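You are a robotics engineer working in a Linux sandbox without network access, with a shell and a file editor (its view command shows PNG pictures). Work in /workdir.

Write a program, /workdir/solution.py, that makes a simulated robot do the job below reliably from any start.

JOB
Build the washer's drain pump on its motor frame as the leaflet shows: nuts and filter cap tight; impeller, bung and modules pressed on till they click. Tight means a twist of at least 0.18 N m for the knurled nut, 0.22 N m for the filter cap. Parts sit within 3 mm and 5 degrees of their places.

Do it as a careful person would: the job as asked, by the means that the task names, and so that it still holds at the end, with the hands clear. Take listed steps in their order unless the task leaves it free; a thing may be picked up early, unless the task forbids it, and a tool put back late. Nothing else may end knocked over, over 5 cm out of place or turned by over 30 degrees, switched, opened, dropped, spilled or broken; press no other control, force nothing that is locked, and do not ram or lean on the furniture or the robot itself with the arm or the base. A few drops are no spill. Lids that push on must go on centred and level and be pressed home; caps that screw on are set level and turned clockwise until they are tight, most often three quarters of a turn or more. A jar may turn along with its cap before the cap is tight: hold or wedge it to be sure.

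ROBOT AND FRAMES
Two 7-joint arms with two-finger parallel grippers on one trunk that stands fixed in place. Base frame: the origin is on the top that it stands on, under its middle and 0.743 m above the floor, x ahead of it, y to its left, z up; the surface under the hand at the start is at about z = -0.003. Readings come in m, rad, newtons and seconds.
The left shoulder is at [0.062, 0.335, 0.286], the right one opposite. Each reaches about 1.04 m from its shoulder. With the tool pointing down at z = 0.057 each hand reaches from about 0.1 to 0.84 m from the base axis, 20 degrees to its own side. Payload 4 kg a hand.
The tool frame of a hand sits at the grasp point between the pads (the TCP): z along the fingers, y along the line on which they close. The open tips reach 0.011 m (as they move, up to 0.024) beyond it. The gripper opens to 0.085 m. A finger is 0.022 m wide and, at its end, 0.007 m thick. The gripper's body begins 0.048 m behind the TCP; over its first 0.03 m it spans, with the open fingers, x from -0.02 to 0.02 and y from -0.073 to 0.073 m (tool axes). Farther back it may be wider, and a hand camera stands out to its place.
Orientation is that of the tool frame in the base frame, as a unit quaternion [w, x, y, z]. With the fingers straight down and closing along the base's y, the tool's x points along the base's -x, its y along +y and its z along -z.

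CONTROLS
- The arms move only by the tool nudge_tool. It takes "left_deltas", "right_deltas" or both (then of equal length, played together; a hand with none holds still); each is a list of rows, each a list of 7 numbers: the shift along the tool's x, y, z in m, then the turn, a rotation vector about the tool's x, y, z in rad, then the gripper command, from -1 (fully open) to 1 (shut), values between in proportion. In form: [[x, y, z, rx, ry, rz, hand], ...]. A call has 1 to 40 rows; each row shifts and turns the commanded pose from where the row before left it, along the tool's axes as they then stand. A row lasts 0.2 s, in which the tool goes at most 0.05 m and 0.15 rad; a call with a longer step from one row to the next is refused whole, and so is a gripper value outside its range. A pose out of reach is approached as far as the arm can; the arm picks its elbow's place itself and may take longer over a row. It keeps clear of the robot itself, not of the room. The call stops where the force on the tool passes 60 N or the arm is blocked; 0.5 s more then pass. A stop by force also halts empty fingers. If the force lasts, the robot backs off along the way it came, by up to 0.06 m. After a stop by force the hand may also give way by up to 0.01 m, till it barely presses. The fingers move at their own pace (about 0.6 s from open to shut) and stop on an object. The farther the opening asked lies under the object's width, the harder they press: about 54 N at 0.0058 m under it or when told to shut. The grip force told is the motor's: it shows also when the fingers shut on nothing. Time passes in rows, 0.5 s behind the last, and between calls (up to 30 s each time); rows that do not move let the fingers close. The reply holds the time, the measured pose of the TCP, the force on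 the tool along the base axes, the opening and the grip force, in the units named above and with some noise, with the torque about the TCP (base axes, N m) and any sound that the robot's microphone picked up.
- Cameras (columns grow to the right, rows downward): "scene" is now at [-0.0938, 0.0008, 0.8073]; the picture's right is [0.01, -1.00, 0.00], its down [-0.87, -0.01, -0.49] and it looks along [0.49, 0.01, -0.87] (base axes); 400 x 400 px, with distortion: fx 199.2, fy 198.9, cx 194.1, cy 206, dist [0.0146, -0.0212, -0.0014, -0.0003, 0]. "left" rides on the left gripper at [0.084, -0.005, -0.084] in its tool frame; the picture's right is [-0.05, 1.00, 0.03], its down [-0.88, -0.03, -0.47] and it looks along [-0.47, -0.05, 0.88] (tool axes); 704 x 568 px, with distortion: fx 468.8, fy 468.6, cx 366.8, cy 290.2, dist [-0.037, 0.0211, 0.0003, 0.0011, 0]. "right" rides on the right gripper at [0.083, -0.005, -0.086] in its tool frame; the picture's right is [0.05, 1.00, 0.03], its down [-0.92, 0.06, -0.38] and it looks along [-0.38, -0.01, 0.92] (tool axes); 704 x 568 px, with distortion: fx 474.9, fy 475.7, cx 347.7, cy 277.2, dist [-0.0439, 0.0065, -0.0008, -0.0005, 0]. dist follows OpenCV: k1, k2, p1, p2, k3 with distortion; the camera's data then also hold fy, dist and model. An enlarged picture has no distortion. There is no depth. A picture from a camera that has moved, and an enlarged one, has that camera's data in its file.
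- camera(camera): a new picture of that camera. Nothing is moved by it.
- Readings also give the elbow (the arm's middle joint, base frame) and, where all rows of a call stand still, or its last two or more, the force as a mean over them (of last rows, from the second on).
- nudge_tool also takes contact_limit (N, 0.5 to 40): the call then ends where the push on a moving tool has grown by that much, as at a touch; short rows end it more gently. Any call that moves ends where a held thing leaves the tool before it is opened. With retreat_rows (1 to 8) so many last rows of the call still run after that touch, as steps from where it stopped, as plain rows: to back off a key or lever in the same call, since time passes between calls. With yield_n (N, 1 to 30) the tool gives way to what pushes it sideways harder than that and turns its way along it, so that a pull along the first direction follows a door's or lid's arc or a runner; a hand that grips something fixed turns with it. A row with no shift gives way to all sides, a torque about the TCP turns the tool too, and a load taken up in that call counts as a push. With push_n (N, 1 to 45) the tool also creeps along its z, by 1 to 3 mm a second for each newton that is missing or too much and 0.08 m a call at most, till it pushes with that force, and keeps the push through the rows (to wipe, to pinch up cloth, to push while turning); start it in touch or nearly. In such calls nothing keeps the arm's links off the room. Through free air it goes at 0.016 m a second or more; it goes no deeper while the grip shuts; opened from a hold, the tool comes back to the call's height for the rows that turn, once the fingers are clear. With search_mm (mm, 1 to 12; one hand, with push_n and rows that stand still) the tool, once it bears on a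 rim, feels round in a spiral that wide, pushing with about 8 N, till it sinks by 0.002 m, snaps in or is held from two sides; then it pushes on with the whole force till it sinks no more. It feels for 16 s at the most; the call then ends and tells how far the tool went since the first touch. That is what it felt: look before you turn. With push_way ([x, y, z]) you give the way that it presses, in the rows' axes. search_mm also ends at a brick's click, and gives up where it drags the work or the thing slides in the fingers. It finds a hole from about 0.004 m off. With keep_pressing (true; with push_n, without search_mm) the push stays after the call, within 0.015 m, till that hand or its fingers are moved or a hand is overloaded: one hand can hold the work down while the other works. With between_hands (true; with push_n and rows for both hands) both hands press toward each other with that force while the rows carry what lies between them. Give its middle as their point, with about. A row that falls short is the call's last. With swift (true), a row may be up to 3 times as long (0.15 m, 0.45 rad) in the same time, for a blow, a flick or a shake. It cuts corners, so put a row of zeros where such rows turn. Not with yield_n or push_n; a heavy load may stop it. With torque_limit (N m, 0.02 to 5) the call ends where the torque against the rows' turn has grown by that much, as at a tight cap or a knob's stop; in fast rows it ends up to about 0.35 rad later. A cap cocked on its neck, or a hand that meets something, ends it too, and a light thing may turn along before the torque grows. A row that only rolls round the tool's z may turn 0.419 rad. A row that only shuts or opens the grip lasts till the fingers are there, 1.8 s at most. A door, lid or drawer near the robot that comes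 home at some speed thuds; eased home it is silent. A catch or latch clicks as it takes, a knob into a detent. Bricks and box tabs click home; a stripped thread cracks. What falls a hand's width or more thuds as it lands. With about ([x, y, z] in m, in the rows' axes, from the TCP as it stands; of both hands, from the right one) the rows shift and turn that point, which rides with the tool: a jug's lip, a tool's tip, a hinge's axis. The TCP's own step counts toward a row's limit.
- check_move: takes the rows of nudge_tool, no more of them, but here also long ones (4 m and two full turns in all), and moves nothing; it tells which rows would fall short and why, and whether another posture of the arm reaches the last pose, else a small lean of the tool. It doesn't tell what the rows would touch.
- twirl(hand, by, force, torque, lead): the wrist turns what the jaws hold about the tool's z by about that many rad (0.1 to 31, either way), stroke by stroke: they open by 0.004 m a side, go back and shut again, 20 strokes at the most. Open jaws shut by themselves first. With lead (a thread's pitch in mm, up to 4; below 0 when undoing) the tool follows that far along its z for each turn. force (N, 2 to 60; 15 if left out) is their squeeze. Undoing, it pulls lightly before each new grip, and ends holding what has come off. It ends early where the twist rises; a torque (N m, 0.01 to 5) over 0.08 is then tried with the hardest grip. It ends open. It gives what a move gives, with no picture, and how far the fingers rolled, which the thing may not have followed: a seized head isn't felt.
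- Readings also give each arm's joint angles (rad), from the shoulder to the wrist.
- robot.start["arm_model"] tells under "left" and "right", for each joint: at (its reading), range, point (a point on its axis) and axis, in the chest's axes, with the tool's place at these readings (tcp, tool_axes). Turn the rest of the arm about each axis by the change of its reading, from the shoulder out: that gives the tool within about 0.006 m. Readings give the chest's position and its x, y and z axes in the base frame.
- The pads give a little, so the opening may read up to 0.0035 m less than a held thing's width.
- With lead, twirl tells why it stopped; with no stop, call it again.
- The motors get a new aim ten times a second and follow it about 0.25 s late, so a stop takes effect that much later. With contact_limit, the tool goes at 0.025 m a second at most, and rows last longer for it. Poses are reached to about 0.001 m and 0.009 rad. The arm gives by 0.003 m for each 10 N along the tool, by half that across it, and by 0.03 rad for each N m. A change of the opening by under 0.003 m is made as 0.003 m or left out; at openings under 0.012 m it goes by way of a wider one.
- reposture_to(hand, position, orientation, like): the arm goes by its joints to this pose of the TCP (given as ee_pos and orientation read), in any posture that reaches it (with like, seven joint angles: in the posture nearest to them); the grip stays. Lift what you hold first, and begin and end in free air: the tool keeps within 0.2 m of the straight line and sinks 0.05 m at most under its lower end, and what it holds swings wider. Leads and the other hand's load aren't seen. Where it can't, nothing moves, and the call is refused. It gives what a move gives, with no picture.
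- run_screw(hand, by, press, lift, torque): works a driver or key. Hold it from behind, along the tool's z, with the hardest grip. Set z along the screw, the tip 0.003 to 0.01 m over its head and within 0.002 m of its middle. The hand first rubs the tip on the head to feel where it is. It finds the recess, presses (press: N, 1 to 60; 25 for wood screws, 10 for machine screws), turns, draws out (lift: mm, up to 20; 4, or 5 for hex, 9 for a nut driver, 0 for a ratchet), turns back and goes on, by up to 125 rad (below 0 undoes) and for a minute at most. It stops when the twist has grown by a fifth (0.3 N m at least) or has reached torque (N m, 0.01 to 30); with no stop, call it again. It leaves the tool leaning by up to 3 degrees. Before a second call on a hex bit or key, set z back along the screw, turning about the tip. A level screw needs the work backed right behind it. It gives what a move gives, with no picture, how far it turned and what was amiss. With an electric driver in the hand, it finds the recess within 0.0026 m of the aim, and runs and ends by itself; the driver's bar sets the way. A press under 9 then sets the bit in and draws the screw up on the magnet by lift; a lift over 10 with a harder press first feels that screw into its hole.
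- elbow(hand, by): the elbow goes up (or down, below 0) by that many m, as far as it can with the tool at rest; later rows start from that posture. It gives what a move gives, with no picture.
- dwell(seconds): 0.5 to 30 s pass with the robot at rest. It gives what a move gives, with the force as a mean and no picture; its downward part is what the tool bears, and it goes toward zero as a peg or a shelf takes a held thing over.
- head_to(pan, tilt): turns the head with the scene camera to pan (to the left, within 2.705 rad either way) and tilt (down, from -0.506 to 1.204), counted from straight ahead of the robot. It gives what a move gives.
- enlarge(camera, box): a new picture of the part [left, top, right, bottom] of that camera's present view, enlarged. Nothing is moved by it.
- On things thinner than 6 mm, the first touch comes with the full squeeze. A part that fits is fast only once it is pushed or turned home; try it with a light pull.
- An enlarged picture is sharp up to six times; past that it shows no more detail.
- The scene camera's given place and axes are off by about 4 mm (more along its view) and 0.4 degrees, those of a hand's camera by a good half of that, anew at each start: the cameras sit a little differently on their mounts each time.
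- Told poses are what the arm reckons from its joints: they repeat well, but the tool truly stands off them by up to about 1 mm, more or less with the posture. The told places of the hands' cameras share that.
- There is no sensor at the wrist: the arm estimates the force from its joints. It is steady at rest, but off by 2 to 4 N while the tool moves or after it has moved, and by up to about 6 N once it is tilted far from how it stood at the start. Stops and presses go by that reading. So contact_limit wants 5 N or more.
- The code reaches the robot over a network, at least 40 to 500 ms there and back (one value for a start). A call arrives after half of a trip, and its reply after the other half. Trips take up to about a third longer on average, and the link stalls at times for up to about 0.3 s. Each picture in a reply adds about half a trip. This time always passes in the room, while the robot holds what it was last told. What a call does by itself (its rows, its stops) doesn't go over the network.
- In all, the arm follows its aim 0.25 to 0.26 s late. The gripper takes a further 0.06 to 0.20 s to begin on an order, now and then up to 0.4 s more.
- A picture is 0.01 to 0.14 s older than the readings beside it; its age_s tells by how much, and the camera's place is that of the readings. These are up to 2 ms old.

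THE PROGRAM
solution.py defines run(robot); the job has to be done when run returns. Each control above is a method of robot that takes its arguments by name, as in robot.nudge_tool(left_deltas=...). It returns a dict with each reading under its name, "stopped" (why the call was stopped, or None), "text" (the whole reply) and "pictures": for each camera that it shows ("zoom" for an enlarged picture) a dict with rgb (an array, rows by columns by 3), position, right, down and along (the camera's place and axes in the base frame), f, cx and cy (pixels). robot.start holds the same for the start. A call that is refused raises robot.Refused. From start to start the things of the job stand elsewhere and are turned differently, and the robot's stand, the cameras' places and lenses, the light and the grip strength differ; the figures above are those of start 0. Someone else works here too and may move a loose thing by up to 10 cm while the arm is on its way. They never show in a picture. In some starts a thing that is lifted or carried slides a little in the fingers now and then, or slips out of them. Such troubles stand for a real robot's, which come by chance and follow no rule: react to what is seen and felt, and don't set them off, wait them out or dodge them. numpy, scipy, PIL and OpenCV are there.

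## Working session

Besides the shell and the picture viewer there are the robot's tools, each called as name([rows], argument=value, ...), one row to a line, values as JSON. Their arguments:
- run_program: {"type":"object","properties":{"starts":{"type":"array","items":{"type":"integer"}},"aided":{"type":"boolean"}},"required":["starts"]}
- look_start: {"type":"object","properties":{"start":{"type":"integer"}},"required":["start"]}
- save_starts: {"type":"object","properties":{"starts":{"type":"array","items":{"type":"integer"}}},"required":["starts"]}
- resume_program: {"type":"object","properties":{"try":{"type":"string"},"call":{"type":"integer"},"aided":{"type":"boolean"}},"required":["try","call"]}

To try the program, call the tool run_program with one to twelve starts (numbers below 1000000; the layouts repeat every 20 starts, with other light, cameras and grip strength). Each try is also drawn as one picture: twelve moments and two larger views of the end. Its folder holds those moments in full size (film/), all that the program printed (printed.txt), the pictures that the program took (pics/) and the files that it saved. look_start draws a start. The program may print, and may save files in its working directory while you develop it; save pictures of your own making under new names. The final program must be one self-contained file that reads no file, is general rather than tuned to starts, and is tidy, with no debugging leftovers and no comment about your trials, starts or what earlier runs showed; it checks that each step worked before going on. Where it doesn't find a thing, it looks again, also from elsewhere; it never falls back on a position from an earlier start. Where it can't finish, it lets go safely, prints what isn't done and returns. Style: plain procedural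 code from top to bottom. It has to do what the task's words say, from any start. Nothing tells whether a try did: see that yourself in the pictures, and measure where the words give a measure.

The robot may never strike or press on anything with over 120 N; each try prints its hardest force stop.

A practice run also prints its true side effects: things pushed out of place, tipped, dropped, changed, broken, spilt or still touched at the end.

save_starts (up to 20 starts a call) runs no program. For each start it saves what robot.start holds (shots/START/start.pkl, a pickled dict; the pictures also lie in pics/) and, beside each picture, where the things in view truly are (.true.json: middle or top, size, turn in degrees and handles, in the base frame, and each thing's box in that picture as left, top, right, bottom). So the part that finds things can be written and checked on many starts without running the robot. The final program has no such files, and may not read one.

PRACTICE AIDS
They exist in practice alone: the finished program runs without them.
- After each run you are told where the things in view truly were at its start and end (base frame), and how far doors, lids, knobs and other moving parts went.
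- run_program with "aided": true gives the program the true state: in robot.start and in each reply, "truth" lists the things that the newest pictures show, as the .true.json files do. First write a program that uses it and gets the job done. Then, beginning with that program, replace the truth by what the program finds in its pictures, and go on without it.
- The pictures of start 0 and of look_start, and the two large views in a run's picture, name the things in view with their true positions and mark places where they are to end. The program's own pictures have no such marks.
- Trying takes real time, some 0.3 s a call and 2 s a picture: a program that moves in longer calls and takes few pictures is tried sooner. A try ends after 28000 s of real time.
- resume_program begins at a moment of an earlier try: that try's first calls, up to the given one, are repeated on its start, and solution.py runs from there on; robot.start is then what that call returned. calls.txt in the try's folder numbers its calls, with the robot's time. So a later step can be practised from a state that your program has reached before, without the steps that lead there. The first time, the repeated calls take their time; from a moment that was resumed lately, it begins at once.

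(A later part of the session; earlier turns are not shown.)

```bash
cd /workdir && cat src/10_geom.py src/20_parts.py src/25_hand.py dev/wrap.py mk
```

```text
from contextlib import suppress

import cv2
import numpy as np
from scipy import ndimage
from scipy.optimize import least_squares
from scipy.spatial.transform import Rotation

MM = 0.001
X, Y, Z = np.eye(3)
HANDS = ("left", "right")


# ---------------------------------------------------------------- poses (4 x 4 matrices)

def turn(vector):
    return cv2.Rodrigues(np.asarray(vector, float))[0]


def turn_vector(matrix):
    return Rotation.from_matrix(matrix[:3, :3]).as_rotvec()


def pose(place=(0, 0, 0), axes=np.eye(3)):
    result = np.eye(4)
    result[:3, :3], result[:3, 3] = axes, place
    return result


def spin(vector):
    return pose(axes=turn(vector))


def inverse(a):
    return pose(-a[:3, :3].T @ a[:3, 3], a[:3, :3].T)


def apply(a, points):
    return points @ a[:3, :3].T + a[:3, 3]


def raised(a, height):
    return pose(height * Z) @ a


def yaw_of(a):
    return np.arctan2(a[1, 0], a[0, 0])


def wrap(angle, period=2 * np.pi):
    return (angle + period / 2) % period - period / 2


def length(vectors):
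    return np.linalg.norm(vectors, axis=-1)


def unit(vectors):
    return vectors / (length(vectors)[..., None] + 1e-12)


def gap(a, b):
    """Distance and angle between two poses."""
    return length(a[:3, 3] - b[:3, 3]), length(turn_vector(inverse(a) @ b))


# ---------------------------------------------------------------- shapes
# A shape is a list of convex solids. Each has corner points, bounding planes, the planes of
# its bore (if any) and rims: closed runs of points that show as edges from one side.

def circle(radius, height, count=40):
    angles = np.arange(count) * 2 * np.pi / count
    return np.c_[radius * np.cos(angles), radius * np.sin(angles), np.full(count, float(height))]


def oblong(half_x, half_y, height):
    return np.array([[half_x, half_y, height], [-half_x, half_y, height],
                     [-half_x, -half_y, height], [half_x, -half_y, height]], float)


def walls(outline):
    normals = unit(np.cross(np.roll(outline, -1, 0) - outline, Z))
    return np.c_[normals, -(normals * outline).sum(1)]


def solid(points, outline, low, high, bore, rims, at):
    planes = np.vstack([walls(outline), [0, 0, 1, -high], [0, 0, -1, low]])
    body = dict(points=np.vstack(points), planes=planes, rims=rims,
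                bore=np.zeros((0, 4)) if bore is None else walls(bore))
    return placed([body], pose((*at, 0)))


def disc(radius, low, high, bevel=0.0, bore=0.0, at=(0, 0)):
    points = [circle(radius - bevel, low), circle(radius, low + bevel),
              circle(radius, high - bevel), circle(radius - bevel, high)]
    rims = []
    for height, side in ((high, 1), (low, -1)):
        rings = {(radius, bevel), (radius - bevel, 0.0)} | ({(bore, 0.9), (bore + 0.9, 0.0)} if bore else set())
        rims += [(circle(size, height - side * sunk), side * Z) for size, sunk in sorted(rings)]
    return solid(points, circle(radius - bevel / 2, 0, 20), low, high,
                 circle(1.02 * bore + 0.9, 0, 20) if bore else None, rims, at)


def block(size_x, size_y, low, high, rounding=0.0, hole=(0, 0), at=(0, 0)):
    half_x, half_y = size_x / 2 - rounding, size_y / 2 - rounding
    core = np.vstack([oblong(half_x, half_y, low + rounding), oblong(half_x, half_y, high - rounding)])
    ball = np.vstack([circle(np.cos(a), np.sin(a), 12) for a in np.radians(range(-90, 91, 30))])
    points = (core[:, None] + rounding * ball).reshape(-1, 3) if rounding else core
    edge = 0.7 * rounding
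    rims = []
    for height, side in ((high, 1), (low, -1)):
        if rounding < 0.7:
            rims.append((oblong(half_x + edge, half_y + edge, height - side * (rounding - edge)), side * Z))
        if hole[0]:
            rims.append((oblong(hole[0] / 2, hole[1] / 2, height), side * Z))
    return solid([points], oblong(half_x + edge, half_y + edge, 0), low + rounding - edge,
                 high - rounding + edge, oblong(hole[0] / 2, hole[1] / 2, 0) if hole[0] else None, rims, at)


def placed(shape, a, scale=1.0):
    a = a * [scale, scale, scale, 1]
    back = np.linalg.inv(a)

    def moved(planes):
        return planes @ back / length(planes @ back[:, :3])[:, None]
    return [dict(points=apply(a, body["points"]), planes=moved(body["planes"]), bore=moved(body["bore"]),
                 rims=[(apply(a, rim), a[:3, :3] @ side / scale) for rim, side in body["rims"]])
            for body in shape]


def pair(shape):
    """The shape and its mirror image across the plane x = 0."""
    return shape + placed(shape, pose(axes=np.diag([-1, 1, 1])))


def corners(shape):
    return np.vstack([body["points"] for body in shape])


def hidden(points, eye, shape, owner=None):
    """Which points the solids hide from the eye; owner names a solid that a point ignores."""
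    result = np.zeros(len(points), bool)
    rays = unit(eye - points)
    for index, body in enumerate(shape):
        middle = body["points"].mean(0)
        reach = length(body["points"] - middle).max()
        near = ~result & (length(np.cross(middle - points, rays)) < reach)
        near = np.flatnonzero(near if owner is None else near & (owner != index))
        normals, offsets = body["planes"][:, :3], body["planes"][:, 3] + 0.08 * MM
        slope = rays[near] @ normals.T + 1e-12
        crossing = -(points[near] @ normals.T + offsets) / slope
        enters = np.where(slope < 0, crossing, 0).max(1, initial=0)
        leaves = np.where(slope > 0, crossing, 9).min(1, initial=9)
        blocked = leaves > enters
        if len(body["bore"]):
            ends = points[near] + np.array([enters, leaves])[..., None] * rays[near]
            blocked &= (ends @ body["bore"][:, :3].T + body["bore"][:, 3]).max((0, 2), initial=0) > 0.08 * MM
        result[near] = blocked
    return result


# ---------------------------------------------------------------- the kit
# Sizes are in mm at scale 1. Each part stands on z = 0 the way up that it is fitted. The
# frame's x runs to the right along its length, its y to the back, away from the sockets.

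def ring(radius, bore, height):
    return disc(radius, 0, height, 0.5, bore)


SLOPE = np.radians(61)
SHAPES = {
    "frame": (block(209.2, 117.4, 0, 10, 1, at=(0, -9.1)) + block(156, 58, 10, 24, 0.5) + disc(3, 23, 42, 0.9)
              + pair(disc(3.7, 10, 11.3, at=(95, 40)) + disc(3.7, 10, 11.3, at=(95, -58.1))
                     + block(13, 13, 22, 54, 1.2, at=(29.7, 0)) + disc(7, 24, 56, at=(66, 0))
                     + disc(3, 55, 101.5, 0.8, at=(66, 0)) + block(26, 20, 10, 20, 1, at=(40, -55))
                     + block(9.3, 3.5, 19, 30, 0.7, at=(40, -55)))),
    "leaflet": placed(block(424, 304, -4, 0, at=(0, 152)), pose(2 * Z, turn(SLOPE * X))),
    "rotor": disc(11.5, 0, 29, 1) + disc(4, 28, 55, 0.5) + disc(3, 54, 64, 0.9),
    "coil": (block(28.2, 28.2, 0, 1.8, 0.3, (16.3, 16.3)) + block(27.1, 27.1, 1.8, 26.2, 0.3, (16.3, 16.3))
             + block(28.2, 28.2, 26.2, 28, 0.3, (16.3, 16.3))),
    "plate": block(158, 58, 0, 8, 0.3) + disc(19.4, 7, 21, 0.5, 16.6) + pair(disc(10, 7, 16, 0.5, 3.5, at=(66, 0))),
    "gasket": ring(28, 20, 8),
    "seal": ring(11, 4.3, 11),
    "impeller": disc(7.5, 0, 14, 1) + block(31, 3, 0.6, 12.6, 0.7) + block(3, 31, 0.6, 12.6, 0.7),
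    "housing": (ring(26, 19.9, 62) + block(156, 22, 0, 6, 0.3) + pair(disc(3.9, 5.9, 6.1, at=(66, 0)))
                + block(18, 30, 1.5, 19.4, 1, at=(0, -37.5)) + disc(4, 18, 29.5, 0.8, at=(0, -45))
                + placed(disc(11, 22, 53.5, 0.5) + disc(12, 46, 49), pose(30 * Z, turn(-np.pi / 2 * X)))),
    "buffer": ring(9, 3.5, 9),
    "nut": disc(13, 4.5, 15, 0.5, 3.4) + disc(7, 0, 5, 0.5, 3.4),
    "filter": disc(18.8, 0, 45, 1),
    "cap": disc(29.5, 0, 28, 1) + block(43.3, 12, 27, 42, 2),
    "capacitor": block(22, 15, 0, 26, 1.9),
    "cut-out": block(22, 15, 0, 26, 1.9),
    "bung": disc(8, 0, 18, 1),
}

# Ranges of hue (degrees), colour strength and brightness, all taken against the bench top.
ANY = (-999, 999)
PAINTS = {
    "red": ((0, 58), (0.45, 9), ANY),
    "copper": ((25, 62), (0.3, 9), (-9, -0.1)),
    "orange": ((38, 82), (0.45, 9), ANY),
    "yellow": ((63, 96), (0.3, 9), ANY),
    "brass": ((56, 94), (0.3, 9), ANY),
    "green": ((140, 220), (0.1, 0.5), (-9, -0.2)),
    "teal": ((186, 225), (0.28, 9), ANY),
    "blue": ((222, 262), (0.25, 9), ANY),
    "card": ((30, 95), (0.2, 9), ANY),
    "wood": ((15, 95), (0.11, 0.7), (-0.14, 9)),
    "cream": ((40, 130), (0.09, 0.35), (0, 9)),
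    "white": (ANY, (-9, 0.3), (0.14, 9)),
    "black": (ANY, (-9, 0.17), (-9, -0.42)),
}

# Per kind: its paints, how far its edges count without them, the width and height of the patch
# that it makes from above, the share of a turn after which it looks the same (0 if it is round),
# and which of its own directions may point down when it lies on the bench.
KINDS = {
    "frame": dict(paints="green", plain=0.6, patch=(190, 10), period=1, downs=[-Z]),
    "cap": dict(paints="blue", plain=0, patch=(58, 22), period=1 / 2, downs=[-Z, X, Y]),
    "gasket": dict(paints="red", plain=0, patch=(80, 5), period=0, downs=[-Z]),
    "capacitor": dict(paints="blue", plain=0, patch=(23, 10), period=1 / 2, downs=[Y, X, -Z]),
    "cut-out": dict(paints="red", plain=0, patch=(23, 10), period=1 / 2, downs=[Y, X, -Z]),
    "seal": dict(paints="teal", plain=0, patch=(22, 7), period=0, downs=[-Z, Y]),
    "bung": dict(paints="orange", plain=0.1, patch=(16, 12), period=0, downs=[-Z, Y]),
    "impeller": dict(paints="yellow", plain=0.2, patch=(22, 10), period=1 / 4, downs=[-Z, Z]),
    "nut": dict(paints="brass", plain=0.2, patch=(26, 12), period=0, downs=[-Z, Z, Y]),
    "coil": dict(paints="copper cream white", plain=0.4, patch=(30, 20), period=1 / 4, downs=[-Z, Y]),
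    "plate": dict(paints="cream white", plain=0.7, patch=(100, 12), period=1 / 2, downs=[-Z]),
    "filter": dict(paints="white", plain=0.8, patch=(38, 36), period=0, downs=[-Z, Y]),
    "rotor": dict(paints="black", plain=0.2, patch=(23, 18), period=0, downs=[-Z, Y]),
    "buffer": dict(paints="black", plain=0.2, patch=(18, 6), period=0, downs=[-Z, Y]),
    "housing": dict(paints="black", plain=1.1, patch=(44, 50), period=1, downs=[-Z]),
}
MODULES = ("capacitor", "cut-out")
CLICKS = MODULES + ("impeller", "bung")
THREADS = {"nut": (1.0, 0.33), "cap": (3.0, 0.38)}


def tip_reach(opening):
    """How far the finger tips stand beyond the TCP at this opening."""
    return np.sqrt(0.0575 ** 2 - (opening / 2 - 0.0057) ** 2) - 0.033


def finger_shape(opening):
    """Both fingers with their links, in the tool's frame."""
    tip, pad = tip_reach(opening) / MM, opening / 2 / MM
    knuckle, root = np.array([0, pad + 25.5, tip - 51]), np.array([0, 53 + 0.25 * pad, -66 - 0.5 * pad])
    along = unit(knuckle - root)
    finger = (block(22, 7.5, tip - 38, tip, at=(0, pad + 3.75))
              + block(15, 8, tip - 40, tip - 6, at=(0, pad + 10))
              + block(31, 17, -62, tip - 36, at=(0, pad + 7.5))
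              + placed(block(30, 16, -8, length(knuckle - root) + 8),
                       pose(root, np.array([X, np.cross(along, X), along]).T)))
    return placed(finger + placed(finger, spin(np.pi * Z)), np.eye(4), MM)


def wrist_shape(mount):
    """The gripper's body, the wrist and what rides on them, in the tool's frame."""
    body = (block(42, 100, -100, -58) + disc(44, -330, -98) + block(24, 40, -126, -86, at=(-45, 0))
            + block(50, 100, -165, -125, at=(55, 0)) + block(50, 12, -130, -100, at=(60, 0)))
    return placed(body, np.eye(4), MM) + placed(block(28, 28, -32, -2), mount, MM)




# ---- dev logging wrapper
import pickle as _pickle, time as _time, os as _os, copy as _copy
np.set_printoptions(precision=2,suppress=True,linewidth=200)
_LOG=open('log.pkl','wb'); _NOTES=open('notes.txt','w'); _N=[0]
def note(*a):
    print(f"[{_N[0]} {state['reply']['time_s']:.0f}s]",*a,file=_NOTES,flush=True)
_STD=('time_s','left_','right_','chest','head','left j','right j')
def extra(r): return [l for l in r['text'].split('\n') if not l.startswith(_STD)]
def checkpoint():
    k=sum(bool(p.get('fitted')) for p in parts)
    _pickle.dump((world,arms,parts,{n:state[n] for n in ('cameras','chest')},_N[0]),open(f'ck{k:02d}.pkl','wb')); note('CHECKPOINT',k)
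    if k>=_STOP: raise _Done()
class _Done(BaseException): pass
_RESUME=None; _STOP=99
def resumed(): return bool(_RESUME)
_wake=wake
def wake(robot):
    if not _RESUME: return _wake(robot)
    w,a,p,st,_N[0]=_pickle.load(open(_RESUME,'rb')); world['blue side']=1; world.update(w); arms.update(a); parts[:]=p; state.update(st,robot=robot,reply=robot.start)
    if 'time_s' not in robot.start: call('dwell',seconds=0.5)
def _pack(r):
    r=dict(r); r['pictures']={k:dict(p,rgb=cv2.imencode('.png',np.asarray(p['rgb']),[cv2.IMWRITE_PNG_COMPRESSION,1])[1]) for k,p in r.get('pictures',{}).items()}; return r
class _Spy:
    def __init__(s,r): s.r=r; s.start=r.start; s.Refused=r.Refused; _pickle.dump(('start',{},_pack(r.start)),_LOG)
    def __getattr__(s,n):
        def f(**k):
            _N[0]+=1
            try: r=getattr(s.r,n)(**k)
            except s.r.Refused as e: _pickle.dump((n,k,str(e)),_LOG); note('REFUSED',n,e); raise
            _pickle.dump((n,k,_pack(r)),_LOG); _LOG.flush(); return r
        return f
_run=run
def run(robot):
    try: _run(_Spy(robot))
    except _Done: pass
#!/bin/bash
# mk [stop] [resume checkpoint]
cd /workdir; cat src/*.py dev/wrap.py > solution.py
[ -n "$1" ] && echo "_STOP=$1" >> solution.py
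[ -n "$2" ] && echo "_RESUME='/workdir/runs/$2'" >> solution.py
python -m py_compile solution.py
```

```bash
cd /workdir && cat src/30_fit.py src/35_find.py
```

```text
# ---------------------------------------------------------------- fitting shapes to pictures
# A view holds an undistorted picture, its lens (f, centre) and the camera's pose (eye).

def tones(rgb):
    """Log brightness and two log colour ratios; shade changes only the first of them."""
    red, green, blue = np.moveaxis(np.log(np.asarray(rgb, np.float32) + 20), -1, 0)
    return np.stack([(red + green + blue) / 3, red - green, (red + green) / 2 - blue], -1)


def project(view, points):
    local = apply(inverse(view["eye"]), points)
    return view["centre"] + view["f"] * local[..., :2] / np.maximum(local[..., 2:], 0.01)


def on_level(view, pixels, height):
    """Where the rays through these pixels meet a level plane."""
    flat = (np.asarray(pixels, float) - view["centre"]) / view["f"]
    rays = flat @ view["eye"][:3, :2].T + view["eye"][:3, 2]
    return view["eye"][:3, 3] + rays * (height - view["eye"][2, 3]) / np.minimum(rays[..., 2:], -0.05)


def in_picture(view, pixels, margin=2):
    return ((pixels >= margin) & (pixels < np.array(view["rgb"].shape[1::-1]) - 1 - margin)).all(-1)


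def sample(image, pixels):
    return cv2.remap(image, np.asarray(pixels, np.float32), None, cv2.INTER_LINEAR,
                     borderMode=cv2.BORDER_REPLICATE)


def edges_of(view, shape, covers, spacing):
    """Visible points along a shape's edges, their normals in the picture, and which lie on outlines."""
    eye = view["eye"][:3, 3]
    points, normals, owner = [], [], []
    for index, body in enumerate(shape):
        hull = cv2.convexHull(project(view, body["points"]).astype(np.float32), returnPoints=False)
        runs = [(body["points"][hull[:, 0]], index)]
        runs += [(rim, -1) for rim, side in body["rims"] if side @ unit(eye - rim.mean(0)) > 0.2]
        for run_points, whose in runs:
            closed = np.vstack([run_points, run_points[:1]])
            steps = np.diff(project(view, closed), axis=0)
            way = np.r_[0, np.cumsum(length(steps))]
            count = int(np.clip(way[-1] * length(closed[0] - eye) / view["f"] / spacing, 8, 400))
            stops = np.interp((np.arange(count) + 0.5) / count * way[-1], way, np.arange(len(way)))
            first = np.minimum(stops.astype(int), len(steps) - 1)
            points.append(closed[first] + (stops - first)[:, None] * (closed[first + 1] - closed[first]))
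            normals.append(unit(steps[first][:, ::-1] * [1, -1]))
            owner.append(np.full(count, whose))
    points, normals, owner = np.vstack(points), np.vstack(normals), np.concatenate(owner)
    seen = in_picture(view, project(view, points))
    seen[seen] = ~hidden(points[seen], eye, shape + covers + view["fingers"], owner[seen])
    return points[seen], normals[seen], owner[seen] >= 0


def nearest_edges(view, pixels, normals, reach):
    """Offsets along the normals to the likeliest edges in the picture, and their strengths (0 to 1)."""
    stride = max(1.0, reach / 6)
    offsets = np.arange(-int(2 * reach / stride) - 3, int(2 * reach / stride) + 4) * stride
    line = pixels[:, None] + offsets[:, None] * normals[:, None]
    sideways = (normals[:, ::-1] * [1, -1])[:, None] * stride
    profile = np.mean([sample(view["tones"], line + k * sideways) for k in (-2.4, -1.2, 0, 1.2, 2.4)], 0)
    slope = length((profile[:, 2:] - profile[:, :-2]) * [1, 1.3, 1.3])
    before, middle, after = slope[:, :-2], slope[:, 1:-1], slope[:, 2:]
    strength = middle ** 2 / (middle ** 2 + 0.05 ** 2)
    merit = strength * middle ** 0.3 * np.exp(-0.5 * (offsets[2:-2] / reach) ** 2)
    merit *= (middle >= before) & (middle > after)
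    best = np.arange(len(pixels)), merit.argmax(1)
    shift = 0.5 * (after - before)[best] / np.maximum((2 * middle - before - after)[best], 1e-6)
    return offsets[2:-2][best[1]] + stride * np.clip(shift, -0.5, 0.5), strength[best] * (merit[best] > 0)


def fit(views, shape, start, play, covers=(), reach=2 * MM, axes=np.eye(3), pivot=None):
    """Refine a shape's pose on the edges in the views. play gives how far it may be off: shifts
    along and turns about the given axes. Returns the pose and the share of its outline that was met."""
    result = start.copy()
    middle = (corners(shape).min(0) + corners(shape).max(0)) / 2 if pivot is None else pivot
    spacing = max(0.6 * MM, length(corners(shape) - middle).max() / 55)
    play = np.maximum(play, 1e-7)
    both = np.kron(np.eye(2), axes)
    reaches = [r for r in reach * 0.7 ** np.arange(12) if r > 0.2 * MM] + [0.18 * MM] * 2
    support = 0.0
    for reach in reaches:
        centre = apply(result, middle)
        rows = []
        for view in views:
            points, normals, outline = edges_of(view, placed(shape, result), list(covers), spacing)
            if len(points) < 8:
                continue
            local = apply(inverse(view["eye"]), points)
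            pixel = local[:, 2] / view["f"]
            width = max(reach / pixel.mean(), 1.0)
            offset, strength = nearest_edges(view, project(view, points), normals, width)
            way = np.c_[normals, -(normals * local[:, :2]).sum(1) / local[:, 2]] @ view["eye"][:3, :3].T
            rows.append(np.c_[np.c_[way, np.cross(points - centre, way)] @ both, offset * pixel,
                              width * pixel, strength, outline])
        if not rows:
            return start, 0.0
        rows = np.vstack(rows)
        slopes, (offset, width, strength, outline) = rows[:, :6], rows[:, 6:].T
        drift = np.r_[centre - apply(start, middle), turn_vector(result @ inverse(start))] @ both
        step = np.zeros(6)
        for tolerance in (1.5, 0.8, 0.5, 0.5):
            agree = strength / (1 + ((offset - slopes @ step) / (tolerance * width)) ** 2) ** 2
            weights = agree * (0.5 + 0.5 * outline) * spacing / (3 * MM) / (0.05 * MM + 0.25 * width) ** 2
            step = np.linalg.solve(slopes.T @ (weights[:, None] * slopes) + np.diag(play ** -2.0),
                                   slopes.T @ (weights * offset) - drift / play ** 2)
        met = np.abs(offset - slopes @ step) < np.maximum(width, 0.3 * MM)
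        support = (strength * met * outline).sum() / max(outline.sum(), 8)
        step = both @ step
        result = pose(centre + step[:3], turn(step[3:])) @ pose(-centre) @ result
    return result, support


# ---------------------------------------------------------------- finding things on the bench

CORNER = np.array([-0.06, -0.84])
world = dict(level=0.0, scale=0.96, cartons=np.zeros((420, 240), np.float32), frame=pose(-Z), leaflet=[])
parts = []


def shape_of(kind, a=np.eye(4)):
    return placed(SHAPES[kind], a, world["scale"] * MM)


def grid(xs, ys):
    return np.stack(np.meshgrid(xs, ys), -1)


def against_bench(view):
    """Hue, colour strength and brightness of each pixel, taken against the bench top round it."""
    height, width = view["rgb"].shape[:2]
    small = view["tones"][4::8, 4::8]
    spots = on_level(view, grid(range(4, width, 8), range(4, height, 8)), world["level"])
    inside = 0.02 + ((np.abs(spots[..., 0] - 0.35) < 0.33) & (np.abs(spots[..., 1]) < 0.5))
    inside = inside * (small[..., 0] > np.percentile(small[..., 0], 70) - 0.7)
    tint = np.array([0.03, 0.1])
    for spread in (0.15, 0.1, 0.07, 0.05, 0.04):
        weights = inside * np.exp(-0.5 * (length(small[..., 1:] - tint) / spread) ** 2) + 1e-9
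        tint = np.average(small[..., 1:].reshape(-1, 2), 0, weights.ravel())
    light = np.median(small[..., 0][weights > 0.3 * weights.max()])
    blur = min(0.07 * view["f"] / 8 / np.median(length(spots - view["eye"][:3, 3])), 40)
    for _ in range(3):
        share = weights * np.exp(-0.5 * ((small[..., 0] - light) / 0.2) ** 2) + 1e-9
        light = cv2.GaussianBlur(share * small[..., 0], (0, 0), blur) / cv2.GaussianBlur(share, (0, 0), blur)
    colour = view["tones"][..., 1:] - np.float32(tint)
    return np.dstack([np.degrees(np.arctan2(colour[..., 1], colour[..., 0])) % 360, length(colour),
                      view["tones"][..., 0] - cv2.resize(np.float32(light), (width, height))])


def painted(view, paints):
    """How well each pixel agrees with one of these paints (0 to 1)."""
    if "colours" not in view:
        view["colours"] = against_bench(view)
        detail = length(view["tones"] - cv2.GaussianBlur(view["tones"], (0, 0), 1.5))
        view["detail"] = np.uint8(255 * np.clip(cv2.blur(detail, (5, 5)) / 0.02 - 0.4, 0, 1))
    if paints not in view:
        ranges = np.float32([PAINTS[name] for name in paints.split()])
        inside = [(np.minimum(view["colours"] - low, high - view["colours"]) / np.float32([10, 0.1, 0.16])).min(-1)
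                  for low, high in ranges.transpose(0, 2, 1)]
        view[paints] = np.uint8(255 * np.clip(0.5 + np.max(inside, 0), 0, 1))
    return view[paints] / np.float32(255)


def covered(view, pixels, shape, distance=2.0):
    """Which pixels show the shape within that distance of the camera."""
    eye = view["eye"][:3, 3]
    rays = unit((pixels - view["centre"]) / view["f"] @ view["eye"][:3, :2].T + view["eye"][:3, 2])
    return hidden(eye + distance * rays, eye, shape)


def distinct(found, distance, angle):
    """The (pose, score) entries, best first, without those that lie near a better one."""
    kept = []
    for where, score in sorted(found, key=lambda entry: -entry[1])[:30]:
        if not any(np.less(gap(where, better), (distance, angle)).all() for better, _ in kept):
            kept.append((where, score))
    return kept


def match(view, shape, poses, spread, paints, covers):
    """The poses, each shifted on the bench by up to spread to where its edges fit best; best first."""
    size = length(np.ptp(corners(shape), axis=0))
    middle = apply(poses[0], corners(shape).mean(0))
    pixel = length(middle - view["eye"][:3, 3]) / view["f"]
    step = max(1.0, min(size / 30, 0.001 + size / 80) / pixel)
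    slack = int(spread / pixel / step) + 1
    half = int(1.1 * size / pixel / step) + slack
    origin = project(view, middle) - half * step
    window = origin + step * grid(range(2 * half + 1), range(2 * half + 1))
    patch = sample(cv2.blur(view["tones"], (int(step) | 1,) * 2), window) * np.float32([1, 1.3, 1.3])
    slope_y, slope_x = np.gradient(patch, axis=(0, 1))
    field = ((slope_x + 1j * slope_y) ** 2).sum(-1)
    field *= 1 / (np.abs(field) + 0.3 * ndimage.maximum_filter(np.abs(field), 5) + 0.025 ** 2)
    if paints:
        field *= 0.4 + 0.6 * ndimage.maximum_filter(sample(painted(view, paints), window), 5)
    shifts = grid(range(-slack, slack + 1), range(-slack, slack + 1)).reshape(-1, 2)
    found = []
    for guess in poses:
        points, normals, outline = edges_of(view, placed(shape, guess), covers, 2 * pixel * step)
        cells = np.clip(np.int32((project(view, points) - origin) / step + 0.5), slack, 2 * half - slack)
        weights = (0.3 + 0.7 * outline) * (normals[:, 0] - 1j * normals[:, 1]) ** 2
        scores = (field.ravel()[(shifts[:, None] + cells) @ [1, 2 * half + 1]] @ weights).real
        place = on_level(view, project(view, middle) + step * shifts[scores.argmax()], middle[2])
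        found.append((pose(place - middle) @ guess, scores.max() / (np.abs(weights).sum() + 8)))
    return distinct(found, 9, 0.4)


def paint_share(view, shape, paints, covers):
    """How much better the paints fill the shape's outline than its surroundings, and how much of it shows."""
    outline = project(view, corners(shape))
    low, high = outline.min(0) - 0.15 * np.ptp(outline, axis=0), outline.max(0) + 0.15 * np.ptp(outline, axis=0)
    pixels = grid(*np.linspace(low, high, 28).T).reshape(-1, 2)
    inside = covered(view, pixels, shape)
    seen = in_picture(view, pixels) & ~covered(view, pixels, covers + view["fingers"],
                                               length(corners(shape).mean(0) - view["eye"][:3, 3]))
    values = sample(painted(view, paints), pixels[None])[0]
    shares = [(values * part).sum() / (part.sum() + 3) for part in (seen & inside, seen & ~inside)]
    return shares[0] - 0.7 * shares[1], (seen & inside).sum() / (inside.sum() + 1)


def resting(kind, place, down, yaw):
    """The pose of a part that lies on the bench with this direction of its own down, its middle over the place."""
    axis = np.cross(down, -Z) if abs(down[2]) < 0.99 else X
    axes = turn(yaw * Z) @ turn(unit(axis) * np.arccos(-unit(down)[2]))
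    points = corners(shape_of(kind))
    middle = axes @ (points[:, 2].max() / 2 * Z)
    return pose([*(place - middle)[:2], world["level"] - (points @ axes[2]).min()], axes)


def stances(kind, place, downs):
    """Poses in which a part may lie at the place."""
    step = np.clip(0.016 / np.ptp(corners(shape_of(kind))), 0.1, 0.27)
    return [resting(kind, place, down, yaw) for down in downs
            for yaw in np.arange(0, 2 * np.pi * (KINDS[kind]["period"] if abs(down[2]) > 0.99 else 1) + 0.01, step)]


def likeness(view, kind, where, support, covers):
    """How well the view shows the part at a pose at which that share of its outline was met (0 to 1)."""
    share, seen = paint_share(view, shape_of(kind, where), KINDS[kind]["paints"], covers)
    return support * np.clip(KINDS[kind]["plain"] + 1.7 * share, 0, 1) * min(1, 2 * seen)


def locate(view, kind, poses, spread, covers=()):
    """The pose near one of the given ones at which the view shows the part best, and a score (0 to 1)."""
    shape, paints, plain, covers = shape_of(kind), KINDS[kind]["paints"], KINDS[kind]["plain"], list(covers)
    size = length(np.ptp(corners(shape), axis=0))
    lift, tilt = (6 * MM, 0.1) if kind == "plate" else (0.05 * MM, 0.002)
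    found = []
    for guess, _ in match(view, shape, poses, spread, plain < 0.5 and paints, covers)[:2]:
        where, support = fit([view], shape, guess, [5 * MM, 5 * MM, lift, tilt, tilt, 0.15], covers, MM + size / 50)
        found.append((where, likeness(view, kind, where, support, covers)))
    return max(found, key=lambda entry: entry[1])


def silhouette(view, shape, margin):
    """Which pixels lie within the outlines of the shape's solids or that many pixels off them."""
    mask = np.zeros(view["rgb"].shape[:2], np.uint8)
    for body in shape:
        cv2.fillConvexPoly(mask, cv2.convexHull(np.int32(project(view, body["points"]))), 1)
    return cv2.dilate(mask, np.ones((2 * margin + 1,) * 2)) > 0


def seen_from_above(views, paints, height, covers):
    """Spots of a level 4 mm grid over the bench, and the paint that each view shows there (NaN if it does not)."""
    spots = CORNER + 4 * MM * (grid(range(240), range(420)) + 0.25)
    spots = np.dstack([spots, np.full(spots.shape[:2], world["level"] + height)])
    layers = []
    for view in views:
        image = np.where(silhouette(view, covers, 3) | silhouette(view, view["fingers"], 10),
                         np.float32(np.nan), painted(view, paints))
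        pixels = project(view, spots)
        layers.append(np.where(in_picture(view, pixels), sample(image, pixels), np.nan))
    return spots, np.array(layers)


def likely_places(views, kind, covers, count):
    """Places where the views show a patch of the part's paint and size; likeliest first."""
    width, height = KINDS[kind]["patch"]
    paint = 0
    for paints, weight in ((KINDS[kind]["paints"], 1), ("detail", KINDS[kind]["plain"] ** 2)):
        spots, layers = seen_from_above(views, paints, height * MM, covers)
        paint += weight * np.nansum(layers, 0) / (np.isfinite(layers).sum(0) + 0.5)
    paint *= world["cartons"] < 0.04
    merit = ndimage.gaussian_filter(paint, width / 12) - ndimage.gaussian_filter(paint, width / 4)
    peaks = (merit == ndimage.maximum_filter(merit, width // 4 | 1)) & (merit > 0.03)
    peaks &= (np.abs(spots[..., 0] - 0.41) < 0.41) & (np.abs(spots[..., 1]) < 0.66)
    return spots[peaks][np.argsort(-merit[peaks])[:count]]


def clarity(view, place, covers):
    """How well a view shows what lies round a place."""
    points = place + circle(0.025, 0, 8)
    seen = in_picture(view, project(view, points)) & ~hidden(points, view["eye"][:3, 3], covers + view["fingers"])
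    return seen.mean() ** 2 * view["f"] / length(place - view["eye"][:3, 3])


def search(views, kind, downs, covers, count):
    """Up to count poses at which the views agree on such a part, with their scores; best first."""
    found = []
    for place in likely_places(views, kind, covers, 12):
        if sum(score > 0.7 for _, score in distinct(found, 0.012, 9)) >= count:
            break
        best = sorted(views, key=lambda view: -clarity(view, place, covers))[:3]
        spread = 0.006 + min(0.25 * np.ptp(corners(shape_of(kind))), 0.03)
        sightings = [locate(view, kind, stances(kind, place, downs), spread, covers) for view in best[:2]]
        where, score = max(sightings, key=lambda entry: entry[1])
        if score > 0.3:
            scores = sorted(locate(view, kind, [where], 3 * MM, covers)[1] for view in best)
            found.append((where, (scores[-1] + scores[-min(2, len(scores))]) / 2))
    return distinct(found, 0.012, 9)


def likely_points(views, kind, count):
    """Points at any height at which several views show a patch of the part's paint and size; likeliest first."""
    width, points, merits = min(KINDS[kind]["patch"][0], 56), [], []
    for height in np.arange(0.005, 0.17, 0.005):
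        spots, layers = seen_from_above(views, KINDS[kind]["paints"], height, [])
        narrow, wide = (ndimage.gaussian_filter(np.nan_to_num(layers), (0, blur, blur)) for blur in (width / 12, width / 4))
        merit = np.where(np.isfinite(layers), narrow - wide, 1).min(0)
        merits.append(merit * (np.isfinite(layers).sum(0) > 1) * (world["cartons"] < 0.04))
        points.append(spots)
    merits = np.array(merits)
    peaks = (merits == ndimage.maximum_filter(merits, (7, 5, 5))) & (merits > 0.02)
    return np.array(points)[peaks][np.argsort(-merits[peaks])[:count]]


def search_askew(views, kind, covers):
    """The best pose and score for a part that may lie on or against something, any way up."""
    shape, best = shape_of(kind), (None, 0.0)
    middle, size = corners(shape)[:, 2].max() / 2 * Z, length(np.ptp(corners(shape), axis=0))
    ways = [spin(tilt * axis) @ spin(yaw * Z) @ pose(-middle) for tilt in np.linspace(0, np.pi, 8)
            for axis in circle(1, 0, 1 + int(14 * np.sin(tilt))) for yaw in np.arange(0, 6 * KINDS[kind]["period"] + 0.1, 0.39)]
    for point in likely_points(views, kind, 8):
        clear = sorted(views, key=lambda view: -clarity(view, point, covers))[:3]
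        for where, _ in match(clear[0], shape, [pose(point) @ way for way in ways], 0.003 + size / 8,
                              KINDS[kind]["paints"], covers)[:5]:
            for reach in (2 * MM + size / 25, MM + size / 50):
                where, support = fit(clear, shape, where, [8 * MM] * 3 + [0.3] * 3, covers, reach)
            scores = sorted(likeness(view, kind, where, support, covers) for view in clear)
            best = max(best, (where, np.mean(scores[-2:]) + 0.02 * where[2, 2]), key=lambda entry: entry[1])
        if best[1] > 0.7:
            break
    return best
```

```bash
cd /workdir && cat src/37_map.py src/50_look.py src/60_survey.py; cat dev/ov.sh dev/n.sh dev/ed.py
```

```text
# ---------------------------------------------------------------- what is in the way
# The bench is mapped as heights over its top, on a grid of 2 mm.

CELL = 2 * MM
MARGINS = np.array([0, 2, 4, 6, 10, 16, 22]) * MM


def rise_across(views, points):
    """How much the brightness rises from column to column of a grid of points, over all rows and views."""
    rises = []
    for view in views:
        pixels = project(view, points)
        light = sample(np.where(silhouette(view, view["fingers"], 10), np.float32(np.nan), view["tones"][..., 0]), pixels)
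        light = np.where(in_picture(view, pixels), light, np.nan)
        rises.append(np.tanh(ndimage.correlate1d(light, [-0.5] * 5 + [0] + [0.5] * 5)))
    return np.nansum(rises, (0, 1)) / (np.isfinite(rises).sum((0, 1)) + 5)


def find_leaflet(views):
    """The shape of the leaflet's board, which leans back behind the frame."""
    backs, sides = np.arange(0.07, 0.22, 0.002), np.arange(-0.34, 0.34, 0.002)
    strip = backs[:, None] * Y + np.linspace(-0.12, 0.12, 25)[:, None, None] * X
    turns = [world["frame"] @ spin(angle * Z) for angle in np.arange(-0.2, 0.2, 0.015)]
    rises = np.array([rise_across(views, apply(turned, strip + 2 * MM * Z)) for turned in turns])
    foot = turns[rises.max(1).argmax()] @ pose(backs[rises.max(0).argmax()] * Y)
    rises = rise_across(views, apply(foot @ spin(SLOPE * X), sides[:, None] * X + np.linspace(0.01, 0.2, 30)[:, None, None] * Y))
    widths = sides - sides[:, None]
    merits = (rises[:, None] - rises) * (np.abs(widths - 0.41) < 0.04)
    left, right = sides[merits.max(1).argmax()], sides[merits.max(0).argmax()]
    return placed(SHAPES["leaflet"], foot @ pose((left + right) / 2 * X), (right - left) / 424)


def carton_heights(views, paints, covers):
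    """Heights of the cartons: they stand as high as all views show card, or labels within card."""
    for view in views:
        card = cv2.morphologyEx(np.uint8(painted(view, paints) > 0.5), cv2.MORPH_OPEN, np.ones((3, 3)))
        regions, _ = ndimage.label(~(cv2.dilate(card, np.ones((5, 5))) > 0) & ~silhouette(view, view["fingers"], 8))
        view["carton"] = cv2.erode(np.uint8(255 * ((np.bincount(regions.ravel()) < 28000)[regions] | (regions == 0))),
                                   np.ones((5, 5)))
    standing, heights = True, np.float32(0)
    for height in np.arange(0.003, 0.23, 0.015):
        _, layers = seen_from_above(views, "carton", height, covers)
        standing = standing & ~(layers < 0.5).any(0) & (layers > 0.5).any(0)
        heights = heights + np.float32(0.015) * standing
    heights = cv2.morphologyEx(heights, cv2.MORPH_CLOSE, np.ones((5, 5)))
    cores = cv2.morphologyEx(np.uint8(heights > 0.04), cv2.MORPH_OPEN, np.ones((9, 9)))
    return cv2.dilate(heights, np.ones((5, 5))) * (heights > 0) * cv2.dilate(cores, np.ones((9, 9)))


def wood_heights(views, covers):
    """Heights of the flat wooden things on the bench."""
    _, layers = seen_from_above(views, "wood", 0.011, covers)
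    regions, _ = ndimage.label(np.nansum(layers, 0) > 0.5 * (np.isfinite(layers).sum(0) + 0.5))
    return np.float32(0.012) * ((np.bincount(regions.ravel()) > 12)[regions] & (regions > 0))


def height_map(shape):
    """The heights of cartons and wood with the solids of a shape added."""
    heights = cv2.resize(world["cartons"], None, fx=2, fy=2, interpolation=cv2.INTER_NEAREST)
    for body in shape:
        outline = cv2.convexHull(np.int32((body["points"][:, :2] - CORNER) / CELL + 0.5))
        cells = cv2.findNonZero(cv2.fillConvexPoly(np.zeros(heights.shape, np.uint8), outline, 1))
        if cells is not None:
            (columns, rows), roof = cells[:, 0].T, body["planes"][body["planes"][:, 2] > 0.1]
            tops = (-((CORNER + CELL * cells[:, 0]) @ roof[:, :2].T + roof[:, 3]) / roof[:, 2]).min(1)
            heights[rows, columns] = np.maximum(heights[rows, columns], tops - world["level"])
    return heights


def things(without=None):
    """The shapes of the frame, the leaflet and every part whose place is known, but for one."""
    known = [part for part in parts if part is not without and part["pose"] is not None]
    return sum((shape_of(part["kind"], part["pose"]) for part in known),
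               shape_of("frame", world["frame"]) + world["leaflet"])


def obstacles(without=None):
    """Height maps of the robot's own stands and all things but one, widened by each of the margins."""
    stands = sum((disc(75, 0, 330, at=place[:2] / MM) for place in (shoulder("left"), shoulder("right"), -0.03 * X)), [])
    heights = height_map(things(without) + placed(stands, np.eye(4), MM))
    return np.array([cv2.dilate(heights, cv2.getStructuringElement(cv2.MORPH_ELLIPSE, (2 * cells + 1,) * 2))
                     for cells in np.int32(np.round(MARGINS / CELL))])


def depths_in(maps, points):
    """How far the points lie under the surface of each height map."""
    columns, rows = np.clip(np.int32((points[:, :2] - CORNER) / CELL + 0.5), 0, np.array(maps.shape[:-3:-1]) - 1).T
    return maps[..., rows, columns] + world["level"] - points[:, 2]


def skin(shape, spacing):
    """Points all over the surface of a shape."""
    points = []
    for body in shape:
        spans = [np.linspace(low, high, int((high - low) / spacing) + 2)
                 for low, high in zip(body["points"].min(0), body["points"].max(0))]
        lattice = np.stack(np.meshgrid(*spans), -1).reshape(-1, 3)
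        outside = (lattice @ body["planes"][:, :3].T + body["planes"][:, 3]).max(1)
        points += [lattice[(outside < 0.5 * MM) & (outside > -0.7 * spacing)],
                   body["points"][::1 + len(body["points"]) // 70]]
    return np.vstack(points)


def hand_points(hand, opening):
    return np.vstack([skin(finger_shape(opening), 7 * MM), skin(wrist_shape(arms[hand]["mount"]), 16 * MM)])


def crowding(maps, target, points):
    """How near these points of the tool come to anything at the target: 0 if well clear, from 1 on in touch."""
    wanted = np.interp(-points[:, 2], [0, 0.09], [0.007, 0.026])
    depths = depths_in(maps, apply(target, points))
    near = depths + np.minimum(MARGINS[:, None], wanted - 0.007) > 0
    return (near * np.clip(1 - MARGINS[:, None] / wanted, 0, 1) ** 2).max() + max(depths[0].max(), 0) / 0.01


# ---------------------------------------------------------------- looking

def camera_pose(picture):
    axes = np.array([picture["right"], picture["down"], picture["along"]]).T
    return pose(picture["position"], Rotation.from_matrix(axes).as_matrix())


def lens(camera):
    """What a camera would see now, without taking a picture."""
    picture = state["cameras"][camera]
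    eye = tool(camera) @ arms[camera]["mount"] @ arms[camera]["trim"] if camera in HANDS else camera_pose(picture)
    return dict(rgb=picture["rgb"], f=picture["f"], centre=np.array([picture["cx"], picture["cy"]]), eye=eye)


def look(camera, points=None, margin=0.0):
    """Take a view: the whole field, or enlarged to hold these points and a margin round them."""
    whole = lens(camera)
    size = np.array(whole["rgb"].shape[1::-1], float)
    middle, share = size / 2, 1.0
    if points is not None:
        pixels = np.clip(project(whole, points), 0, size)
        border = margin * whole["f"] / length(points - whole["eye"][:3, 3]).min()
        share = np.clip(((np.ptp(pixels, axis=0) + 2 * border) / size).max(), 1 / 6, 1)
        middle = np.clip((pixels.min(0) + pixels.max(0)) / 2, share * size / 2, size - share * size / 2)
    box = np.clip(np.r_[middle - share * size / 2, middle + share * size / 2], 0, np.r_[size, size])
    picture = call("enlarge", camera=camera, box=box.tolist())["pictures"]["zoom"]
    view = dict(rgb=picture["rgb"], tones=cv2.GaussianBlur(tones(picture["rgb"]), (0, 0), 0.8), f=picture["f"],
                centre=np.array([picture["cx"], picture["cy"]]), eye=camera_pose(picture), fingers=[])
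    if camera in HANDS:
        view["hand"] = camera
        view["tool"] = view["eye"] @ inverse(arms[camera]["mount"])
        view["eye"] = view["eye"] @ arms[camera]["trim"]
        view["fingers"] = placed(finger_shape(float(reading(camera, "grip_width"))), view["tool"])
    return view


def eye_on(hand, point, distance, yaw, lean):
    """The tool pose at which the hand's camera has the point in clear view at that distance."""
    eye = downward((0, 0, 0), yaw, lean) @ arms[hand]["mount"]
    return downward(point - apply(eye, distance * unit(Z - 0.1 * Y)), yaw, lean)


def wake(robot):
    """Take over the readings that the robot starts with."""
    start = robot.start
    state.update(robot=robot, reply=start, cameras=dict(start["pictures"]),
                 chest=pose(start["chest position"], Rotation.from_matrix(np.transpose(start["chest axes"])).as_matrix()))
    for camera in HANDS + ("scene",):
        if camera not in state["cameras"]:
            state["cameras"][camera] = call("camera", camera=camera)["pictures"][camera]
    for hand in HANDS:
        model = {name: np.array(value, float) for name, value in start["arm_model"][hand].items()}
        model.update(axis=unit(model["axis"]), tool_axes=Rotation.from_matrix(model["tool_axes"]).as_matrix())
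        arms[hand] = dict(model=model, opening=OPEN, trim=np.eye(4), hold=None,
                          mount=inverse(tool(hand)) @ camera_pose(state["cameras"][hand]))
        reckon_aim(hand, True)


# ---------------------------------------------------------------- getting to know the bench

def outward(hand):
    return 1 if hand == "left" else -1


def perch(hand, x, y):
    """Bring the hand high over its own side, its camera looking straight down, and untwist the arm there."""
    target = downward((x, outward(hand) * (y + 0.04), 0.35), outward(hand) * np.pi / 2, 0.4)
    if gap(tool(hand), target)[0] > 0.03:
        travel(hand, target, OPEN)
        if np.abs(reading(hand, "joint angles")[[2, 4]]).max() > 1.0:
            note("untwist", hand, reading(hand, "joint angles"))
            with suppress(Trouble):
                reposture(hand, target, posture(hand, target, 0))
            note("now", reading(hand, "joint angles"))


def park(hand):
    perch(hand, 0.26, 0.55)


def frame_views(hand):
    """Views of the frame from far and near and from several sides."""
    frame, views = world["frame"], []
    for distance, aside in ((0.42, 2.9), (0.42, 0.4), (0.24, 0.4), (0.24, 2.3), (0.24, 1.2)):
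        yaw = heading_of(hand, frame[:3, 3]) + outward(hand) * aside
        options = [eye_on(hand, apply(frame, 0.03 * Z), nearer * distance, yaw - outward(hand) * back * aside, lean)
                   for lean in (0, -0.25, 0.25) for nearer in (1, 0.9) for back in (0, 0.2, 0.4)]
        options = [option for option in options if option[2, 3] > 0.14 and posture(hand, option) is not None]
        if options:
            travel(hand, options[0], OPEN)
            call("dwell", seconds=0.5)
            views.append(look(hand, corners(shape_of("frame", frame)), 0.025))
    return views


def calibrate(hand, views):
    """Find how the hand's camera truly sits, the frame's pose and the kit's scale from views of the frame."""
    arm, frame, sightings = arms[hand], world["frame"], []
    for view in views:
        where, _ = locate(view, "frame", [frame @ spin(a * Z) for a in (-0.06, -0.03, 0, 0.03, 0.06)], 0.03)
        for reach in (6 * MM, 3 * MM):
            where, support = fit([view], shape_of("frame"), where, [0.02] * 3 + [0.02] * 3, reach=reach)
        if support > 0.55:
            sightings.append((view["tool"] @ arm["mount"], inverse(view["eye"]) @ where))
    if len(sightings) < 3:
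        raise Trouble(f"the {hand} camera does not make out the frame")

    def misfit(x):
        errors = [inverse(pose(x[6:9], turn(x[9:12]) @ turn(yaw_of(frame) * Z))) @ eye @ pose(x[:3], turn(x[3:6]))
                  @ pose(seen[:3, 3] * (1 + x[12]), seen[:3, :3]) for eye, seen in sightings]
        return np.r_[np.ravel([np.r_[error[:3, 3] / (0.25 * MM), turn_vector(error) / 0.002] for error in errors]),
                     x[:3] / (3 * MM), x[3:6] / 0.005, x[9:11] / 0.002, x[12] / 0.05]

    x = least_squares(misfit, np.r_[np.zeros(6), frame[:3, 3], np.zeros(4)], x_scale=MM, loss="soft_l1", f_scale=2).x
    arm["trim"] = pose(x[:3], turn(x[3:6]))
    world.update(frame=pose(x[6:9], turn((yaw_of(frame) + x[11]) * Z)), level=x[8], scale=world["scale"] * (1 + x[12]))


def touch_core(hand):
    """Correct the camera's height on the hand by a light touch on the frame's core."""
    frame = world["frame"]
    spot = apply(frame, world["scale"] * MM * np.array([0, -20, 24])) + tip_reach(0) * Z
    touching = downward(spot, yaw_of(frame) + np.pi / 2)
    if posture(hand, raised(touching, 0.1)) is None:
        return
    travel(hand, raised(touching, 0.1), 0)
    move(hand, raised(touching, 0.02), stride=0.03)
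    touched = move(hand, raised(touching, -0.014), stride=3 * MM, contact_limit=6)["stopped"]
    error = tool(hand)[2, 3] - spot[2]
    move(hand, raised(touching, 0.1))
    if touched and abs(error) < 0.012:
        arms[hand]["trim"] = pose(-error * arms[hand]["mount"][2, :3]) @ arms[hand]["trim"]
        world.update(frame=raised(frame, error), level=world["level"] + error)


def sweep(hand):
    """Views that cover the hand's side of the bench."""
    views = []
    for x, y in ((0.56, 0.06), (0.24, 0.06), (0.26, 0.3), (0.56, 0.3), (0.54, 0.5), (0.26, 0.55)):
        perch(hand, x, y)
        views.append(look(hand))
    return views


def find_parts(views, kinds):
    """Give a place to each part of these kinds that has none and that the views show."""
    for kind in kinds:
        for downs in (KINDS[kind]["downs"][:1], KINDS[kind]["downs"]):
            missing = [part for part in parts if part["kind"] == kind and part["pose"] is None]
            if missing:
                for part, (where, score) in zip(missing, search(views, kind, downs, things(), len(missing))):
                    if score > 0.45:
                        part["pose"] = where
                    note("found", kind, where[:3, 3], score)


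def blue_side(views):
    """On which side of the frame, 1 or -1, the blue module's socket is."""
    sockets = apply(world["frame"], world["scale"] * MM * np.array([[[40, -61, 20], [-40, -61, 20]]]))
    right, left = sum(sample(painted(view, "blue"), project(view, sockets)) * in_picture(view, project(view, sockets))
                      for view in views)[0]
    note("blue", right, left)
    return 1 if right >= left else -1


def survey():
    """Find the frame, calibrate both hands on it, and map the bench with the parts on it."""
    world["cartons"][:] = 0.26
    park("right")
    views = sweep("left") + sweep("right")
    world["cartons"][:] = 0
    frames = search(views, "frame", [-Z], [], 1)
    if not frames or frames[0][1] < 0.3:
        raise Trouble("the motor frame was not found")
    world["frame"] = frames[0][0]
    for hand in HANDS[::-1]:
        world["leaflet"] = find_leaflet(views)
        world["cartons"] = carton_heights(views, "card", things())
        park(other(hand))
        calibrate(hand, frame_views(hand))
        touch_core(hand)
        arms[hand]["frame"] = world["frame"]
        note(hand, world["frame"][:3, 3] / MM, world["scale"])
        for view in views:
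            view["eye"] = view["tool"] @ arms[view["hand"]]["mount"] @ arms[view["hand"]]["trim"]
    world["leaflet"], world["blue side"] = find_leaflet(views), blue_side(views)
    find_parts(views, list(KINDS)[1:])
    world["cartons"] = np.maximum(carton_heights(views, "card white", things()), wood_heights(views, things()))


#!/bin/bash
# overview of troubles in a batch
for d in /workdir/runs/$1_*; do echo "## $(basename $d) $(tail -1 $d/notes.txt | cut -c1-14) $(cat $d/printed.txt | tail -2 | cut -c1-150)"; grep -E '!!!!|REFUSED|check_move|untwist|blocked|leant|hidden|elbow' $d/notes.txt | sed 's/  */ /g; s/\[ /[/g; s/ \]/]/g; s/ [0-9]*s\]/]/; s/!!!! TROUBLE/!/' | cut -c1-${2:-110}; done
#!/bin/bash
# n.sh run from to
awk -v a=$2 -v b=$3 '{n=substr($1,2)+0; if(n>=a&&n<=b)print}' /workdir/runs/$1/notes.txt | grep -v CHECKP | sed 's/  */ /g; s/\[ /[/g; s/ \]/]/g; s/ [0-9]*s\]/]/' | cut -c1-${4:-130}
def sub(f,a,b):
    import glob
    f=glob.glob('/workdir/src/'+f+'*')[0]; s=open(f).read(); assert s.count(a)>=1,(f,a); open(f,'w').write(s.replace(a,b))
def setfn(f,name,new):
    import glob,re
    f=glob.glob('/workdir/src/'+f+'*')[0]; s=open(f).read(); a=s.index('def '+name+'('); m=re.search(r'\n\n\n',s[a:]); b=a+m.start() if m else len(s)
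    open(f,'w').write(s[:a]+new.strip('\n')+s[b:] if new else s[:a]+s[b+3:])
```

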